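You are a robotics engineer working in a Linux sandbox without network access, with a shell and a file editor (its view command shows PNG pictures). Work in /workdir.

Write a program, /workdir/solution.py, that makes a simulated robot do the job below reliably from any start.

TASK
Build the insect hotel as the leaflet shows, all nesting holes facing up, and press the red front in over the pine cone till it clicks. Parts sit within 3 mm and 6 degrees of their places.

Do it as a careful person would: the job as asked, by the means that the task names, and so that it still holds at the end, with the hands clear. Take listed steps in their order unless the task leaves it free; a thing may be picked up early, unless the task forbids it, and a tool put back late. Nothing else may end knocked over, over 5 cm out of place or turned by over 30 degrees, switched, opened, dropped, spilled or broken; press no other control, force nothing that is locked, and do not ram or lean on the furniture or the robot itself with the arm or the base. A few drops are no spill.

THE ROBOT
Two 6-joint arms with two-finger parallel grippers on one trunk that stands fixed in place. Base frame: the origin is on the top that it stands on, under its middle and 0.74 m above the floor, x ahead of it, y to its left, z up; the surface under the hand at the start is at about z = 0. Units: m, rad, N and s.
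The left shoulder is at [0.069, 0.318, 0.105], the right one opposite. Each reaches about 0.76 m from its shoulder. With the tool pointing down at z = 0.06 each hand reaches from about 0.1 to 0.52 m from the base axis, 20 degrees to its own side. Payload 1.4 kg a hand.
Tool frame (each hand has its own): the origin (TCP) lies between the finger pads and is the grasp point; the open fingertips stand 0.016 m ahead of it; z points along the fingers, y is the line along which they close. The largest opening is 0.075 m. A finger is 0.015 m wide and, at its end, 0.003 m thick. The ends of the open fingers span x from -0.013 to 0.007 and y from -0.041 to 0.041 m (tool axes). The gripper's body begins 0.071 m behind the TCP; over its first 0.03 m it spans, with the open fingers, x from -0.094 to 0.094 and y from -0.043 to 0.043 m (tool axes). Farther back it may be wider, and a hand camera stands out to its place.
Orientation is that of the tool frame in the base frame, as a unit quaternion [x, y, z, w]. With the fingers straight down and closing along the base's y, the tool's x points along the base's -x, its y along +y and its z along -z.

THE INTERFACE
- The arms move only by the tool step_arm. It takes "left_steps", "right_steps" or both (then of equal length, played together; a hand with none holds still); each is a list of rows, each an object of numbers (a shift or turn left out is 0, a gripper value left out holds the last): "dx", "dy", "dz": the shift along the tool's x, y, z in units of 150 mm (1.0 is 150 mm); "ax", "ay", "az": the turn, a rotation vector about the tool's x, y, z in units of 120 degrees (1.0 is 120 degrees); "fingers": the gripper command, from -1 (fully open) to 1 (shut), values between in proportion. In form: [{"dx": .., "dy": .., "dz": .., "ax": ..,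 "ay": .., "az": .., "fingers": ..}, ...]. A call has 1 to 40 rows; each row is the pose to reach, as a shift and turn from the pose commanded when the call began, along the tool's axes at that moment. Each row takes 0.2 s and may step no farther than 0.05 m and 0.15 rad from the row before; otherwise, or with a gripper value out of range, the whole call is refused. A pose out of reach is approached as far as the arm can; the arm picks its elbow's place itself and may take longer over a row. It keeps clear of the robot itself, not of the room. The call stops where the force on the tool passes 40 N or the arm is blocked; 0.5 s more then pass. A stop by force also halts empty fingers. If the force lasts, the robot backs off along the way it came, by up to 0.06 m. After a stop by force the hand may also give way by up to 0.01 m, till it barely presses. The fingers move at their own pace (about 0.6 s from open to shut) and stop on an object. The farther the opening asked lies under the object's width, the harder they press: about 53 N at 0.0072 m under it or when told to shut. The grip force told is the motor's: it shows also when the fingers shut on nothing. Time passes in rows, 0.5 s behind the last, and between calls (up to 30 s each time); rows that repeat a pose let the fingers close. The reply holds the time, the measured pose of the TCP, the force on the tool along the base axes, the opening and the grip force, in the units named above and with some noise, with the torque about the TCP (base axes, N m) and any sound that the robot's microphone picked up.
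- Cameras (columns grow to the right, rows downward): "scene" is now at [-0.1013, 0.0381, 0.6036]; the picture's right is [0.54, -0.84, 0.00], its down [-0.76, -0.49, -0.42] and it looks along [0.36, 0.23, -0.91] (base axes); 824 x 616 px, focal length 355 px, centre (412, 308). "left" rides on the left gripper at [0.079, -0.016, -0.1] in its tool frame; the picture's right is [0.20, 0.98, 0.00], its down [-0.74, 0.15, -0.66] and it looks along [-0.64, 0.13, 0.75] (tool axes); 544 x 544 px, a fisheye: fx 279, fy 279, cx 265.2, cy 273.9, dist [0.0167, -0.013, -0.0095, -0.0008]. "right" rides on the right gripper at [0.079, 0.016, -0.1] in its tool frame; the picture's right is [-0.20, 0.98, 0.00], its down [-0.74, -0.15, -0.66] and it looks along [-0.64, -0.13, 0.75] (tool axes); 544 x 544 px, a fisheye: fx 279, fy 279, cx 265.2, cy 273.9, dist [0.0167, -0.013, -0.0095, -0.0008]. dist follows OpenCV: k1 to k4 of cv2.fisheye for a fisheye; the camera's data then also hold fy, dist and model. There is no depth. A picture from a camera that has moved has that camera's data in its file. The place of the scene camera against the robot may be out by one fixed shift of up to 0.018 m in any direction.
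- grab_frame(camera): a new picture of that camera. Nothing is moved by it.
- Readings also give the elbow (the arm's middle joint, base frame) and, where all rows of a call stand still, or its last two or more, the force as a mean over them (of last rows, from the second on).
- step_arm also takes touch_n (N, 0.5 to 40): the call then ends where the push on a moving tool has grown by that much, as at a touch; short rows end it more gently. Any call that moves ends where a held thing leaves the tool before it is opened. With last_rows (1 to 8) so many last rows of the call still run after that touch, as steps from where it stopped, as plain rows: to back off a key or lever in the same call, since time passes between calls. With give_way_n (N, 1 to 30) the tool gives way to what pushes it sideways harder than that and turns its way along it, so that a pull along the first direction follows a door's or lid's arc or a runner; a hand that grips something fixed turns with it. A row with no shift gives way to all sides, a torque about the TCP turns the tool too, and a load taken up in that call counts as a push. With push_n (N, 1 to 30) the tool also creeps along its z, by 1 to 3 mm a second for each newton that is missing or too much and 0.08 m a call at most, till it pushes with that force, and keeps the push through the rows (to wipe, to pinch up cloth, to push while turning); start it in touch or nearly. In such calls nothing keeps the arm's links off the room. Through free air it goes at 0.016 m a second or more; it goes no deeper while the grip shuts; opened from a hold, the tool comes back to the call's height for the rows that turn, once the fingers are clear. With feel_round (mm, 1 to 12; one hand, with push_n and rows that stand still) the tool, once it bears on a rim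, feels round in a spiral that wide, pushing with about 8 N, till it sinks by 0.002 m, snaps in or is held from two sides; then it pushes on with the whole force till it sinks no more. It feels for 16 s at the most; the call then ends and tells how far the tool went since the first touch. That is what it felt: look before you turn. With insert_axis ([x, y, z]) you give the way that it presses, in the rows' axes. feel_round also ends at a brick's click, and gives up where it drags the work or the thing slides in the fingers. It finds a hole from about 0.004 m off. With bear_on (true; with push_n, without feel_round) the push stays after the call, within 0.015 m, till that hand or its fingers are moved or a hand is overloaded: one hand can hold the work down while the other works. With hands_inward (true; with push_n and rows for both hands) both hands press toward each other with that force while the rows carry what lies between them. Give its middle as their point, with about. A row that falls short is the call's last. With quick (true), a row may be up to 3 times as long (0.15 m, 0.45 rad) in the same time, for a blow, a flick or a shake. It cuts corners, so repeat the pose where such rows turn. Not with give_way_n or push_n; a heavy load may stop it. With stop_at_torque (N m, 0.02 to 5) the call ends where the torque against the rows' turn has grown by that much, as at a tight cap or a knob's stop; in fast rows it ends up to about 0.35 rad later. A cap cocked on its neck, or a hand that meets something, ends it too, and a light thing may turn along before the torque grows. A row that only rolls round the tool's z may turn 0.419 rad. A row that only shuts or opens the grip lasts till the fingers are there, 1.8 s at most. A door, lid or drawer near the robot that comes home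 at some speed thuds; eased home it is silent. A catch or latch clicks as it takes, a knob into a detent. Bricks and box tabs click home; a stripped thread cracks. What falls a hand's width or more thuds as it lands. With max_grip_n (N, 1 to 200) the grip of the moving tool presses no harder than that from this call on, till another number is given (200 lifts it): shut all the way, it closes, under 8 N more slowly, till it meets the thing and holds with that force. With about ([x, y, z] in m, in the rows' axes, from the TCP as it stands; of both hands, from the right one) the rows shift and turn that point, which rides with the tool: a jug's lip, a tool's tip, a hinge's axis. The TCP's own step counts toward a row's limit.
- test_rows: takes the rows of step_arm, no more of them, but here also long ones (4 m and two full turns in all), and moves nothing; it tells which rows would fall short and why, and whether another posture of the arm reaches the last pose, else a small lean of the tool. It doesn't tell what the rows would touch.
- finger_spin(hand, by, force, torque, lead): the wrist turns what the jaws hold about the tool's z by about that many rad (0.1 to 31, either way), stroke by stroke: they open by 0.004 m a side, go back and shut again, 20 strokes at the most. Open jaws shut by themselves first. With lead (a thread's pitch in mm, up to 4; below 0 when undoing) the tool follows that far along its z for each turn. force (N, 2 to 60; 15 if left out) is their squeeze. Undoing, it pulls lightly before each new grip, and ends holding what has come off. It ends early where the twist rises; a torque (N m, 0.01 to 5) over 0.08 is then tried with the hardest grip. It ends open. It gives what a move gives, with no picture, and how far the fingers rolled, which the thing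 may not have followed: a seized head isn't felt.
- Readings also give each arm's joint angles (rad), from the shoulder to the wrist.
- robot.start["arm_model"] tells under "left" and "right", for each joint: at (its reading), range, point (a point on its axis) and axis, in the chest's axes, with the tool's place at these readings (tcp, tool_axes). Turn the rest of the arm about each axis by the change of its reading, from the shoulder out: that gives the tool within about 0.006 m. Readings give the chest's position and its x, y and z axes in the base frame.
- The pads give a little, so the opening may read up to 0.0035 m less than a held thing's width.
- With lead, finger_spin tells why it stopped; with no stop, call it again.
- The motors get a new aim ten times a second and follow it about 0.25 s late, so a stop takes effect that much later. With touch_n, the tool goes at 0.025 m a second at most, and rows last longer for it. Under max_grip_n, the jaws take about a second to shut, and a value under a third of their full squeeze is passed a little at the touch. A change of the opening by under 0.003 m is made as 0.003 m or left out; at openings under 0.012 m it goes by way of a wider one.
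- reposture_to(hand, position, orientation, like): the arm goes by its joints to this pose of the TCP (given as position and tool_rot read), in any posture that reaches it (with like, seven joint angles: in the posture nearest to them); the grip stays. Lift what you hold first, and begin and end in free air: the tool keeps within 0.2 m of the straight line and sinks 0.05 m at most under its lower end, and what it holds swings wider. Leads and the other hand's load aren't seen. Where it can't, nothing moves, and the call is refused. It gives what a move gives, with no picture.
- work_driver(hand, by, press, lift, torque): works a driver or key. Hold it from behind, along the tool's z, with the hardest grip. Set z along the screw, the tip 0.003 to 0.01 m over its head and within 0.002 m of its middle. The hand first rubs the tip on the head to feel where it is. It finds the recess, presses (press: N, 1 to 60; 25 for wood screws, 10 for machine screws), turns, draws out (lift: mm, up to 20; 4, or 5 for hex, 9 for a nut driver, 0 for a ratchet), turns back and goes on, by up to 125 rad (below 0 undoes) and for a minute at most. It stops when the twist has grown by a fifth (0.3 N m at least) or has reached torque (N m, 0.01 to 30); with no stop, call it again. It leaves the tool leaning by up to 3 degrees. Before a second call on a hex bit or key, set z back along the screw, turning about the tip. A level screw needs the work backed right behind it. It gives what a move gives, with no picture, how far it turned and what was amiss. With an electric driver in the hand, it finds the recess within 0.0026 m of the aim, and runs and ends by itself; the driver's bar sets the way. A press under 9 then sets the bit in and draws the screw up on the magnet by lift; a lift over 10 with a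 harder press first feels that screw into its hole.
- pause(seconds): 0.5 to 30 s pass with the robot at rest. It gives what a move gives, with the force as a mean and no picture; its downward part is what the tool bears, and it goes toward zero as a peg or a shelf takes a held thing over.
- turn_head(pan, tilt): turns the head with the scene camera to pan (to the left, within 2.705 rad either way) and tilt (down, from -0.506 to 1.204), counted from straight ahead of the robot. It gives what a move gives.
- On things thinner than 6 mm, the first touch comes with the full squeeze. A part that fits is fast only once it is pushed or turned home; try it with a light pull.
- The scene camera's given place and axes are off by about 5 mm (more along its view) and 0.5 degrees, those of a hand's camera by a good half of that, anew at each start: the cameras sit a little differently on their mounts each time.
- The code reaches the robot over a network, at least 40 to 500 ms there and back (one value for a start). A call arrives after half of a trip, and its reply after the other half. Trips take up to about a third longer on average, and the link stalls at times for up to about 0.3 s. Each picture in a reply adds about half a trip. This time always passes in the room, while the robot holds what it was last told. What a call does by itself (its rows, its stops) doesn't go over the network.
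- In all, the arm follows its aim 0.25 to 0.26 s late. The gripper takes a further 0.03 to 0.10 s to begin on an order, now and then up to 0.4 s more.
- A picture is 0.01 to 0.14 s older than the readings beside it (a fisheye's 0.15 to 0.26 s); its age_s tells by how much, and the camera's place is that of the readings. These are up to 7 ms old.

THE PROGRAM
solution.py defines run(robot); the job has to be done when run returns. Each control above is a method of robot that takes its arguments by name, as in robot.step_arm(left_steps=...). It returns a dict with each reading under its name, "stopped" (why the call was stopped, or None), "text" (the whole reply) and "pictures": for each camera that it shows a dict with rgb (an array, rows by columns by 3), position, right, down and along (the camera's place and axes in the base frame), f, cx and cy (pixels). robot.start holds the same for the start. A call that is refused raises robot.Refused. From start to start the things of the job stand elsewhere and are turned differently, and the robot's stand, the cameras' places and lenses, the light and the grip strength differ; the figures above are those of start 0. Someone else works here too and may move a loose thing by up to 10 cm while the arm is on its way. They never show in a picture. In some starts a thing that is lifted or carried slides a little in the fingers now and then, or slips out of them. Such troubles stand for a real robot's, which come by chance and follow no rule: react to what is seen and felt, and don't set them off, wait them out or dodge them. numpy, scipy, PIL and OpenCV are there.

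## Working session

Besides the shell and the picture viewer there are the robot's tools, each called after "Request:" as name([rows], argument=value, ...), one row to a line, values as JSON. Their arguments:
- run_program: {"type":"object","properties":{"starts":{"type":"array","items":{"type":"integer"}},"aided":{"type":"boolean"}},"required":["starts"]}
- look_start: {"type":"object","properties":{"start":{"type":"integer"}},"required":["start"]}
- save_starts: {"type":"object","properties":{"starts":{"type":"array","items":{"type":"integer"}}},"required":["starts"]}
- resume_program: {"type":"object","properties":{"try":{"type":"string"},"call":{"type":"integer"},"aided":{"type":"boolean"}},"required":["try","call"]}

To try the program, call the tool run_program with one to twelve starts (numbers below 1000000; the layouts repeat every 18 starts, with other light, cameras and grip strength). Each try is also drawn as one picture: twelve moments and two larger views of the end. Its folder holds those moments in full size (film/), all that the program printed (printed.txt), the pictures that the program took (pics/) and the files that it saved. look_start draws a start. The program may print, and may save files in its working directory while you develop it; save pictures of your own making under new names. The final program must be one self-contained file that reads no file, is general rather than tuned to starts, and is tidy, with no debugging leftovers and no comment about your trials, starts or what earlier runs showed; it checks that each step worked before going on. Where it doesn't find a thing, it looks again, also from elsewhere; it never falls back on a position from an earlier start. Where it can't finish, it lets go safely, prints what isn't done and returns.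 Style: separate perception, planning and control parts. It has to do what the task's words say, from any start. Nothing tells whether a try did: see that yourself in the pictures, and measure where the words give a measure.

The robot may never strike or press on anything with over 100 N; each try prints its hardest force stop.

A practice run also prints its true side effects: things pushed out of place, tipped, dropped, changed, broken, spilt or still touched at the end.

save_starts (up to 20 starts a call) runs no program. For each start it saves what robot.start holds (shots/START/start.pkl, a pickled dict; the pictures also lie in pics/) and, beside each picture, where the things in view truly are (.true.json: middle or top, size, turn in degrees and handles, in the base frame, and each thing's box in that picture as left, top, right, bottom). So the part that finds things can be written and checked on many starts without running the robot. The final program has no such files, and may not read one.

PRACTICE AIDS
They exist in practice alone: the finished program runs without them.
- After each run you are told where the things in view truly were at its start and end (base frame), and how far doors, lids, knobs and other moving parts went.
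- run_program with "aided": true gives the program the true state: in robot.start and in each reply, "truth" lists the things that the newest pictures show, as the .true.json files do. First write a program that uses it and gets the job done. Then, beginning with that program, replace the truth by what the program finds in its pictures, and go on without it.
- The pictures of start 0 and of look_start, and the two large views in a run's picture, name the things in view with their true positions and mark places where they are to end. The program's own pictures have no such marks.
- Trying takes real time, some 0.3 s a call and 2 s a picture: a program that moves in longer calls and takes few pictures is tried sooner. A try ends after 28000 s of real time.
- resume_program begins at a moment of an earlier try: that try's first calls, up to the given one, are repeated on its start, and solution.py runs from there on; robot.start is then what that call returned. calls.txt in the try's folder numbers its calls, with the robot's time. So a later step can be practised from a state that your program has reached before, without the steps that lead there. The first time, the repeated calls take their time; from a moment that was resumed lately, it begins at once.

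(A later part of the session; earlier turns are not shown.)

```bash
cd /workdir && cat src/e_control.py src/f_job.py dev/lib.py dev/hooks.py dev/build.sh dev/plan.py dev/det.py
```

```text
# =============================================================================
# Control
# =============================================================================

class Arm:
    """One arm: its readings, its moves and what it holds (`held`, at the pose `grip` in the tool's axes)."""

    STIFFNESS = np.array([80.0, 80.0, 80.0, 10.0, 10.0, 10.0])

    def __init__(self, robot, hand):
        self.robot, self.hand, self.reply = robot, hand, robot.start
        self.kinematics = Kinematics(hand, robot.start)
        self.model = Calibration(self.kinematics, inverse(self.reading) @ View(self.picture()).pose)
        self.rest = np.array([1.3 if hand == "left" else -1.3, -0.1, 0, -0.15, 0, 0])
        self.aim, self.aim_is_known = self.angles, False
        self.trim = np.zeros(6)
        self.held = self.grip = None
        self.sounds = []

    @property
    def reading(self):
        return make_pose(self.reply[self.hand + "_position"],
                         Rotation.from_quat(self.reply[self.hand + "_tool_rot"]).as_matrix())

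    @property
    def angles(self):
        return self.kinematics.angles(self.reading)

    @property
    def tool(self):
        return self.model.tool(self.angles)

    @property
    def opening(self):
        return self.reply[self.hand + "_width"]

    def picture(self):
        return self.robot.grab_frame(camera=self.hand)["pictures"][self.hand]

    def _play(self, postures, opening=None, **options):
        """Commands one posture a row. Tells whether the robot went through all of them."""
        postures = np.clip(postures, self.kinematics.limits[0] + 0.01, self.kinematics.limits[1] - 0.01)
        for first in range(0, len(postures), 40):
            part = postures[first:first + 40]
            changes = difference(inverse(self.kinematics.tool(self.aim)) @ self.kinematics.tool(part), np.eye(4))
            rows = [dict(zip(("dx", "dy", "dz", "ax", "ay", "az"), row))
                    for row in (changes / np.repeat([0.15, 120 * DEG], 3)).tolist()]
            if opening is not None:
                rows[0]["fingers"] = float(np.clip(1 - 2 * opening / FULL_OPENING, -1, 1))
            self.reply = self.robot.step_arm(**{self.hand + "_steps": rows}, **options)
            self.aim = part[-1]
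            trace_call(self, len(rows))  # dev
            if self.reply["stopped"] or any("out of reach" in key for key in self.reply):
                self.aim, self.aim_is_known = self.angles, False
                return False
        return True

    def confirm_aim(self):
        """After a stop the commanded pose is only roughly known: sets it anew. For free air only."""
        if not self.aim_is_known:
            pose = self.kinematics.tool(self.aim)
            with contextlib.suppress(self.robot.Refused):
                self.reply = self.robot.reposture_to(
                    hand=self.hand, position=pose[:3, 3].tolist(), like=self.reply[self.hand + "_joint angles"],
                    orientation=Rotation.from_matrix(pose[:3, :3]).as_quat().tolist())
                self.aim_is_known = True

    def exertion(self, angles, point, force):
        """How far beyond these angles the soft joints must be commanded to exert the force at the point."""
        return self.kinematics.torques(angles, point, force) / self.STIFFNESS

    def _sag(self, angles):
        if not self.held:
            return np.zeros(6)
        return self.exertion(angles, (self.kinematics.tool(angles) @ self.grip)[:3, 3], [0, 0, self.held.kind.weight])

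    def swing(self, postures, opening=None):
        """Goes briskly from posture to posture, easing in and out at each."""
        self.trim = np.zeros(6)
        rows = [self.aim]
        for posture in postures:
            start, end = rows[-1], posture + self._sag(posture)
            tools = self.kinematics.tool(np.linspace(start, end, 21))
            distance, angle = gap(tools[1:], tools[:-1])
            count = 2 + int(20 * np.pi / 2 * max(distance.max() / 0.045, angle.max() / 0.14))
            rows += [start + (end - start) * (1 - np.cos(np.pi * (row + 1) / count)) / 2 for row in range(count)]
        return self._play(np.array(rows[1:] + rows[-1:]), opening)

    def glide(self, tools, pace=3 * MM, opening=None):
        """Takes the tool slowly along straight lines through these true poses, by `pace` a row."""
        rows = [self.aim]
        for tool in tools:
            if self.kinematics.margin(self.model.angles(tool)) < -0.02:
                raise Mishap("a pose is out of reach")
            start = self.model.tool(rows[-1] - self.trim - self._sag(rows[-1]))
            distance, angle = gap(tool, start)
            count = 1 + int(max(distance, 0.08 * angle) / pace)
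            postures = self.model.angles(nudged(start, np.outer(np.arange(1, count + 1) / count, difference(tool, start))))
            rows += [posture + self.trim + self._sag(posture) for posture in postures]
        return self._play(np.array(rows[1:] + rows[-1:]), opening)

    def settle(self, tool, point, tolerance):
        """Corrects the command until a point (in the tool's axes) is within tolerance of where this pose puts it."""
        wanted = self.model.angles(tool)
        for _ in range(3):
            if np.linalg.norm(apply(self.tool, point) - apply(tool, point)) < tolerance:
                return
            correction = np.clip(0.7 * (wanted - self.angles), -0.02, 0.02)
            self.trim = self.trim + correction
            self._play(np.array([self.aim + correction] * 2))

    def open(self, opening):
        self._play(np.array([self.aim] * 3), opening)

    def shut(self, squeeze=200):
        self._play(np.array([self.aim] * 4), 0.0, max_grip_n=squeeze)

    def bear_down(self, angles, point, forces):
        """From these angles pushes the point (in the tool's axes) with each force in turn, without leaning the tool."""
        point = apply(self.kinematics.tool(angles), point)
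        rows = [self.aim]
        for force in forces:
            end = angles + self.exertion(angles, point, force)
            rows += list(np.linspace(rows[-1], end, 2 + int(np.abs(end - rows[-1]).max() / 0.025))[1:])
        return self._play(np.array(rows[1:] + rows[-1:]))


# =============================================================================
# The job
# =============================================================================

class Workshop:
    """The robot at its table: moves the arms through free air and keeps the scene up to date."""

    def __init__(self, robot):
        self.robot = robot
        self.arms = [Arm(robot, hand) for hand in HANDS]
        self.scene = None
        self.table_colours = {}

    def other(self, arm):
        return self.arms[arm is self.arms[0]]

    def obstacles(self, arm, without=None):
        """What stands in this arm's way while the other one is parked."""
        other = self.other(arm)
        frames = other.model.frames(other.rest)
        parked = [apply(frames[joint], shape.corners) for joint, shape in [*ARM_LINKS, (-1, gripper_shape(FULL_OPENING))]]
        return Obstacles(self.scene.bodies(without) + parked)

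    def travel(self, arm, posture, opening=None):
        """Takes the arm to a posture through free air, after the other one has made room."""
        if posture is not arm.rest:
            self.park(self.other(arm))
        arm.confirm_aim()
        if not arm.swing(Router(arm, self.obstacles(arm, arm.held)).route(arm.angles, posture), opening):
            raise Mishap(f"the {arm.hand} arm was stopped on its way")

    def park(self, arm):
        if np.abs(arm.angles - arm.rest).max() > 0.1:
            self.travel(arm, arm.rest)

    def get_ready(self):
        """Clears the view, finds the hotel and measures both arms against it. Returns the views taken."""
        for arm in self.arms:
            arm.swing([arm.aim - [0, 0.3, 0, 0, 0, 0], arm.rest], FULL_OPENING)
            arm.confirm_aim()
        for pan in (None, 0.0, 0.6, -0.6):
            if pan is not None:
                self.robot.turn_head(pan=pan, tilt=1.05)
            hotel = find_hotel(View(self.robot.grab_frame(camera="scene")["pictures"]["scene"]))
            if hotel is not None:
                break
        else:
            raise Mishap("the hotel's frame isn't to be seen")
        self.scene = Scene(hotel)
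        log("hotel", hotel)  # dev
        views = [view for arm in self.arms for view in self.calibrate(arm)]
        self.scene.robot = make_pose(np.mean([arm.model.errors[:3] for arm in self.arms], axis=0) * [1, 1, 0])
        return views

    def calibrate(self, arm):
        middle = apply(self.scene.hotel, [0.02, 0, 0.05])
        postures, eyes = viewpoints(arm, middle, (0.19, 0.27), self.obstacles(arm))
        chosen = spread_out(postures * [2, 1, 1, 1, 1.5, 0.7], np.argmax(eyes[:, 2] - 0.1 * np.abs(postures[:, 4:]).sum(axis=1)), 8)
        views = []
        for index in chosen[:1] + sorted(chosen[1:], key=lambda index: postures[index, 5]):
            self.travel(arm, postures[index])
            views.append(self.hand_view(arm))
            self.take_bearings(arm, views[-1], HOTEL_IN_JIG if arm.model.sightings else HOTEL, self.scene.hotel)
        if len(arm.model.sightings) < 4:
            raise Mishap(f"the {arm.hand} hand's camera doesn't find the hotel")
        arm.model.mount = find_mount(views[:4], arm.opening, arm.model.mount)
        arm.model.solve()
        log("mount", arm.model.mount, arm.model.errors * 1e3)  # dev
        for view in views:
            view.pose = arm.model.camera(view.angles)
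        return views

    def take_bearings(self, arm, view, shape, pose):
        """Lets the arm's calibration learn from where a shape of known pose shows in the view."""
        prior = carried(arm.model.certainty(view.angles), view.pose, pose)
        others = self.scene.shapes()[shape is not TRAY:]
        if len(arm.model.sightings) < 8:
            fit = search(shape, pose, [view], prior, others)
        else:
            fit = Fit(shape, pose, [view], prior, 12, others)
        log("bearings", arm.hand, fit.support, fit.count, difference(pose @ inverse(fit.pose) @ arm.tool, arm.tool) * 1e3)  # dev
        if fit.support > 0.55 and fit.count > 60:
            arm.model.learn(view.angles, pose @ inverse(fit.pose) @ view.pose, carried(fit.information, pose, view.pose))
            view.pose = arm.model.camera(view.angles)

    def hand_view(self, arm):
        view = View(arm.picture())
        view.angles = arm.angles
        view.pose = arm.model.camera(view.angles)
        return self._prepared(view, arm.hand)

    def scene_view(self):
        view = self._prepared(View(self.robot.grab_frame(camera="scene")["pictures"]["scene"]), "scene")
        fit = search(HOTEL_IN_JIG, self.scene.jig, [view], spread(12 * MM, 0.01), tries=3)
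        view.pose = self.scene.jig @ inverse(fit.pose) @ view.pose
        return view

    def _prepared(self, view, camera):
        view.blockers = [blocker for arm in self.arms for blocker in arm_blockers(arm)]
        points = apply(self.scene.jig, grid((-0.2, 0.2), (-0.55, 0.55), 0.015))
        colours = table_colours(view, points[self.scene.off_the_mat(points) > 0.025])
        colours = self.table_colours[camera] = np.vstack([colours, self.table_colours.get(camera, view.white)])[:2000]
        view.white = white_of(colours)
        keep_view(view, camera)  # dev
        return view


def run(robot):
    shop = Workshop(robot)
    shop.get_ready()
    shop.park(shop.arms[1])
    shop.scene_view()
    for y in (-0.45, -0.22, 0.22, 0.45):
        for x in (-0.12, 0.12):
            point = apply(shop.scene.jig, [x, y, 0.03])
            arm = shop.arms[int(point[1] < 0)]
            postures, eyes = viewpoints(arm, point, (0.22, 0.3), shop.obstacles(arm))
            log("survey", point, len(postures))
            if len(postures):
                shop.travel(arm, postures[np.argmax(unit(eyes - point)[:, 2] - 0.05 * np.abs(postures[:, 4:]).sum(axis=1))])
                shop.take_bearings(arm, shop.hand_view(arm), TRAY, shop.scene.jig)
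import glob,pickle,sys,time,json,os
os.environ.setdefault('OMP_NUM_THREADS','1'); os.environ.setdefault('OPENBLAS_NUM_THREADS','1')
for _f in sorted(glob.glob('/workdir/src/*.py')): exec(compile(open(_f).read(),_f,'exec'))
np.set_printoptions(precision=2,suppress=True,linewidth=200)
OFF={0:(.35,.25),1:(.4,.2),7:(.4,.2),13:(.4,.2),4:(.4,.1),8:(.4,.1),11:(.4,.1),12:(.4,.1),16:(.4,-.05),10:(.4,-.1),6:(.4,-.2)}
def true_hotel(s): o=OFF.get(s%18,(.4,0)); return shift(o[0]-.105,o[1]+.02)
BYNAME={k.name:k for k in KINDS}
def draw(v,items,sc=1,gam=1):
    im=cv2.resize((255*(v.rgb/255.)**gam).astype(np.uint8),None,fx=sc,fy=sc,interpolation=cv2.INTER_CUBIC)
    for n,it in enumerate(items):
        for u in v.outline(*it)[2]: cv2.circle(im,tuple((((u+.5)*sc-.5)*16).round().astype(int)),8,[(0,255,255),(255,0,255),(0,255,0),(0,0,255)][n%4],-1,cv2.LINE_AA,4)
    return np.ascontiguousarray(im[...,::-1])
def sheet(ims,cols,out='/workdir/view/a.png'):
    h,w=max(i.shape[0] for i in ims),max(i.shape[1] for i in ims); ims=[np.pad(i,((0,h-i.shape[0]),(0,w-i.shape[1]),(0,0))) for i in ims]
    while len(ims)%cols: ims.append(ims[0]*0)
    cv2.imwrite(out,np.vstack([np.hstack(ims[i:i+cols]) for i in range(0,len(ims),cols)]))
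_SH={}
def load_view(f):
    d=pickle.load(open(f,'rb')); v=View.__new__(View); v.__dict__=d; v.rgb=cv2.imdecode(d['rgb'],-1); bl=[]
    for cs,p,g in d['blockers']:
        k=np.vstack(cs).tobytes()
        if k not in _SH: _SH[k]=Shape([Solid(c) for c in cs],spacing=1)
        bl.append((_SH[k],p,g))
    v.blockers=bl; return v
def rundir(s,n=None): return sorted(glob.glob('/workdir/runs/%s_start%d'%('%03d'%n if n else '*',s)))[-1]
def survey_dir(s): return rundir(s,9 if s in(0,5) else 10 if s in(2,3,4,6,7,8,9) else 11)
def run_hotel(d):
    w=[l for l in open(d+'/log.txt') if ' hotel <' in l][0].split('<')[1].split(); return level_pose(float(w[0])*MM,float(w[1])*MM,0,float(w[3][3:])*DEG)
def load_run(d): return run_hotel(d),[load_view(f) for f in sorted(glob.glob(d+'/views/*.pkl'))]
exec(open('/workdir/dev/hooks.py').read().split('def log')[0])
VERB=[os.environ.get('V')]
def log(*a):
    if VERB[0]: print(*map(_fmt,a))
def all_truth(s,V,H):
    out=[]
    for v in V[::-1]:
        for t in v.truth or []:
            if t['name'] in [*BYNAME,'gable front'] and not any(o['name']==t['name'] and np.linalg.norm(np.subtract(o['centre'],t['centre']))<.01 for o in out): out.append(dict(t))
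    for t in out: t['p']=apply(H@inverse(true_hotel(s)),t['centre']); t['kind']=BYNAME.get(t['name'],FRONT)
    return out
def repose(H,V):
    for v in V[17:]:
        f=Fit(TRAY,H,[v],carried(spread(2*MM,.006),v.pose,H),12,[(HOTEL,H)]); log('    marks tray',f.support,f.count)
        if f.support>.4: v.pose=H@inverse(f.pose)@v.pose
class FakeRobot:
    def __init__(s,n): s.start=pickle.load(open('/workdir/shots/%d/start.pkl'%n,'rb'))
    def grab_frame(s,camera): return s.start
def fake_shop(s):
    shop=Workshop(FakeRobot(s)); shop.scene=sc=Scene(true_hotel(s)); M=true_hotel(s)@inverse(run_hotel(survey_dir(s)))
    for n,p in pickle.load(open('/workdir/dev/scene%d.pkl'%s,'rb')):
        p=M@p; k=BYNAME[n]
        if k is BOARD and p[0,0]<0: p=p@turn(2,np.pi)
        if abs(p[2,2])<.5 and sc.off_the_mat(apply(p,[0,0,.03]))<sc.off_the_mat(p[:3,3]): p=p@UPSIDE_DOWN
        sc.things.append(Thing(k,p))
    while sc.missing(TUBE): sc.things.append(Thing(TUBE,make_pose({0:(.3,.649,.046),7:(.245,.57,.046)}[s])))
    return shop

import pickle,time,os,traceback
_T0=time.time(); _S=dict(calls=0,views=[],truth={},last=None,n=0)
def _fmt(a):
    if isinstance(a,np.ndarray) and a.shape==(4,4):
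        z=a[:3,2]; return '<%.1f %.1f %.1f yaw%.1f lean%.1f,%.1f%s>'%(*(a[:3,3]*1e3),np.degrees(yaw_of(a)),*np.degrees(np.arcsin(np.clip(z[:2],-1,1))),'' if z[2]>.3 else ' LYING' if z[2]>-.3 else ' DOWN')
    if isinstance(a,np.ndarray): return '['+' '.join(('%.1f' if abs(a).max(initial=0)>3.2 else '%.2f')%x for x in a.ravel())+']'
    return '%.3g'%a if isinstance(a,(float,np.floating)) else str(a)
def log(*a):
    with open('log.txt','a') as f: print('%4d %4.0f'%(_S['calls'],time.time()-_T0),*map(_fmt,a),file=f)
def trace_call(arm,n):
    r=arm.reply; x=[f'{k}: {v}' for k,v in r.items() if v and not k.startswith(('left_','right_','left joints','right joints','chest','head','time','text','truth','pictures'))]
    if x: log('  !',arm.hand,n,*x)
def keep_view(view,cam):
    view.n=_S['n']; _S['n']+=1; view.cam=cam; view.truth=_S['last'].get('truth'); view.call=_S['calls']; _S['views'].append(view); flush_views(18 if view.n<19 else 1)
def flush_views(keep=0):
    os.makedirs('views',exist_ok=True)
    while len(_S['views'])>keep:
        v=_S['views'].pop(0); d=dict(v.__dict__); d['blockers']=[([s.corners for s in b[0].solids],b[1],b[2]) for b in v.blockers]; d['rgb']=cv2.imencode('.png',v.rgb)[1]; pickle.dump(d,open('views/%03d.pkl'%v.n,'wb'))
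class _Rec:
    def __init__(s,r): s.r=r; s.start=r.start; s.Refused=r.Refused
    def __getattr__(s,n):
        def f(**k):
            _S['calls']+=1; r=getattr(s.r,n)(**k); _S['last']=r; return r
        return f
_run=run
def run(robot):
    try: _run(_Rec(robot))
    except BaseException: log(traceback.format_exc()); raise
    finally:
        import resource; flush_views(); log('end cpu',time.process_time(),'MB',resource.getrusage(0).ru_maxrss//1024)
#!/bin/bash
# build.sh [final]
cd /workdir
if [ "$1" = final ]; then cat src/*.py | grep -v '# dev$' > solution.py; else cat src/*.py dev/hooks.py $1 > solution.py; fi
python -c "compile(open('solution.py').read(),'solution.py','exec')"
exec(open('/workdir/dev/lib.py').read())
def pitch(l): return int(round(np.degrees(np.arctan2(-l.grasp[2,0],-l.grasp[2,2]))))
for s in map(int,sys.argv[1:]):
    shop=fake_shop(s); sc=shop.scene; t=time.process_time(); out=[]
    for seat in SEATS:
        o=seat.kind.name.split()[-1][:3]+':'
        for n in range(6):
            leg=Planner(sc,shop.arms,shop.obstacles,seat.kind).toward(seat)
            if leg is None: o+='NONE'; th=sc.loose(seat.kind)[0]; break
            th=leg.thing; o+=leg.arm.hand[0].upper()+str(pitch(leg))
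            if leg.station is None: break
            th.pose=leg.station@leg.symmetry; o+='>' if th.pose[2,2]>.5 else '_'
        th.pose=sc.hotel@seat.pose; th.seat=seat; out.append(o)
    print(s,'%ds'%(time.process_time()-t),' '.join(out),flush=True)
exec(open('/workdir/dev/lib.py').read())
for s in map(int,sys.argv[1:]):
    H,V=load_run(survey_dir(s)); repose(H,V); t=time.process_time(); sc=Scene(H); F=Finder(sc,V); ts=[]
    for k in KINDS: F.find(k); ts.append(round(time.process_time()-t))
    for th in sc.things: th.turn_right_way_round(V,sc.shapes(th))
    print('   ends unknown',[(th.kind.name,round(th.pose[2,2])) for th in sc.things if not th.ends_known or th.pose[2,2]<-.5 or th.kind is BOARD and th.pose[0,0]<0])
    T=all_truth(s,V,H); print('== start',s,ts,'missing',[(k.name,sc.missing(k)) for k in KINDS if sc.missing(k)]); errs=[]
    for th in sc.things:
        c=[t for t in T if t['kind'] is th.kind]; p=apply(th.pose,(th.kind.shape.corners.min(0)+th.kind.shape.corners.max(0))/2)
        b=min(c,key=lambda t:np.linalg.norm(t['p']-p),default=None)
        if b is None or (np.linalg.norm(b['p']-p)>.04 and len(c)<sum(x.kind is th.kind for x in SEATS)):
            if th.kind not in (FRONT,BOARD): print('   no truth',th.kind.name,_fmt(th.pose))
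            continue
        e=(p-b['p'])*1e3; tilt=np.degrees(np.arccos(abs(th.pose[2,2]))); errs.append(np.linalg.norm(e))
        if np.linalg.norm(e)>3.5 or abs(tilt-min(b['tilt'],180-b['tilt']))>5: print('   BAD',th.kind.name,_fmt(th.pose),e,'tilt',b['tilt'],b['centre'])
    print('   median err',np.median(errs)); pickle.dump([(th.kind.name,th.pose) for th in sc.things],open('/workdir/dev/scene%d.pkl'%s,'wb'))
```

View /workdir/start0/pics/000_scene.png

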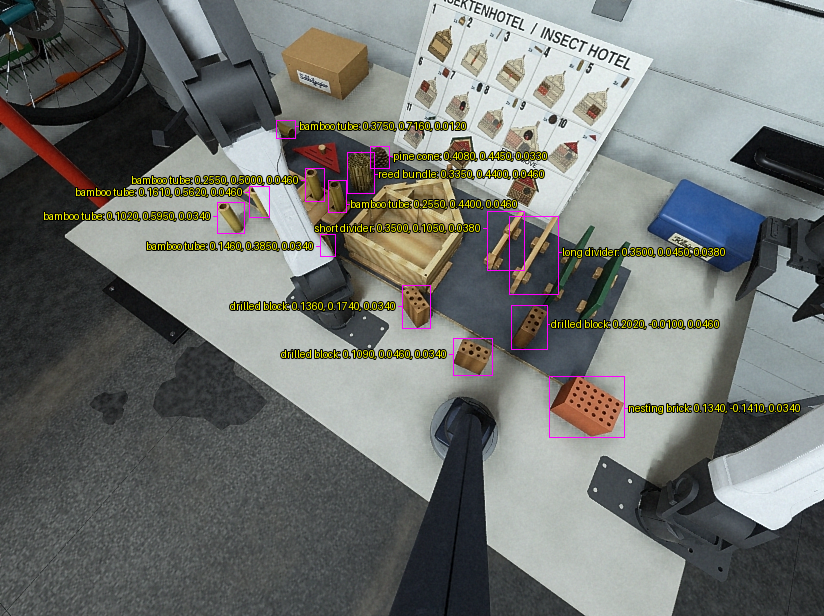

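```bash
cd /workdir && ls runs/011_start11 runs/011_start11/film | head -50; ls runs | tail -30; cat dev/t.py; cat dev/show.py
```

```text
runs/011_start11:
calls.txt
film
film.png
log.txt
pics
printed.txt
solution.py
views

runs/011_start11/film:
00_0s.png
01_11s.png
02_17s.png
03_30s.png
04_51s.png
05_71s.png
06_86s.png
07_103s.png
08_121s.png
09_130s.png
10_150s.png
11_170s.png
002_start17
003_start17
004_start17
005_start2
005_start5
005_start9
006_start3
006_start8
007_start17
007_start35
008_start17
009_start0
009_start5
010_start1
010_start2
010_start3
010_start4
010_start6
010_start7
010_start8
010_start9
011_start1
011_start10
011_start11
011_start12
011_start13
011_start14
011_start15
011_start16
011_start17
exec(open('/workdir/dev/lib.py').read())
for s in (0,1,5,7,8,9,10,11,15):
    shop=fake_shop(s); sc=shop.scene
    for th in sc.things:
        P=Planner(sc,shop.arms,shop.obstacles,th.kind); k=th.kind
        c=P._table(th.pose[None],.008,th)
        if np.isfinite(c).sum()<2:
            print(s,k.name,_fmt(th.pose),np.isfinite(c).sum())
            tools=(th.pose@k.symmetries[:,None]@k.grasps).reshape(-1,4,4); W=np.tile(k.widths,len(k.symmetries))
            ok=(tools[:,2,2]<-.3)&(abs(tools[:,2,1])<.55); tools=tools[ok]; W=W[ok]
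            for arm in shop.arms:
                q=arm.model.angles(tools); m=arm.kinematics.margin(q); q2=arm.model.angles(hovering(tools,apply(th.pose,k.shape.corners))); m2=arm.kinematics.margin(q2)
                ob=shop.obstacles(arm,th); F=arm.model.frames(np.nan_to_num(q)); h=headroom(F,W+.008,ob); hb=ob.headroom(apply(tools,BODY_PROBES),2)
                sco=np.minimum(np.minimum(m,m2)-.04,h*10)
                for i in np.argsort(-sco)[:3]:
                    if sco[i]>-.9: print('   ',arm.hand,'q',q[i],'m %.2f %.2f h %.1f body %.1f'%(m[i],m2[i],h[i]*1e3,hb[i]*1e3),_fmt(tools[i]))
print(shop.arms[0].kinematics.limits)
exec(open('/workdir/dev/lib.py').read())
def crop(v,p,items,half=60,sc=2,gam=.7):
    im=np.pad(draw(v,items,sc,gam),((half*sc,)*2,(half*sc,)*2,(0,0))); u=(v.project(p)*sc).astype(int).clip(0,None)
    return im[u[1]:u[1]+2*half*sc,u[0]:u[0]+2*half*sc]
if __name__=='__main__':
  ims=[]
  for s in map(int,sys.argv[1:]):
    H,V=load_run(survey_dir(s)); T=all_truth(s,V,H); S=[(BYNAME[n],p) for n,p in pickle.load(open('/workdir/dev/scene%d.pkl'%s,'rb'))]
    for t in T:
        if not any(k is t['kind'] and np.linalg.norm(apply(p,(k.shape.corners.min(0)+k.shape.corners.max(0))/2)-t['p'])<.0035 for k,p in S):
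            print(s,t['name'],t['centre'],t['tilt']); vs=best_views(V,t['kind'].shape,make_pose(t['p']),[(HOTEL,H)])
            row=[crop(v,t['p'],[(k.shape,p) for k,p in S]) for v in vs]; ims+=row+[np.zeros((240,240,3),np.uint8)]*(4-len(row))
  sheet(ims,8)
```

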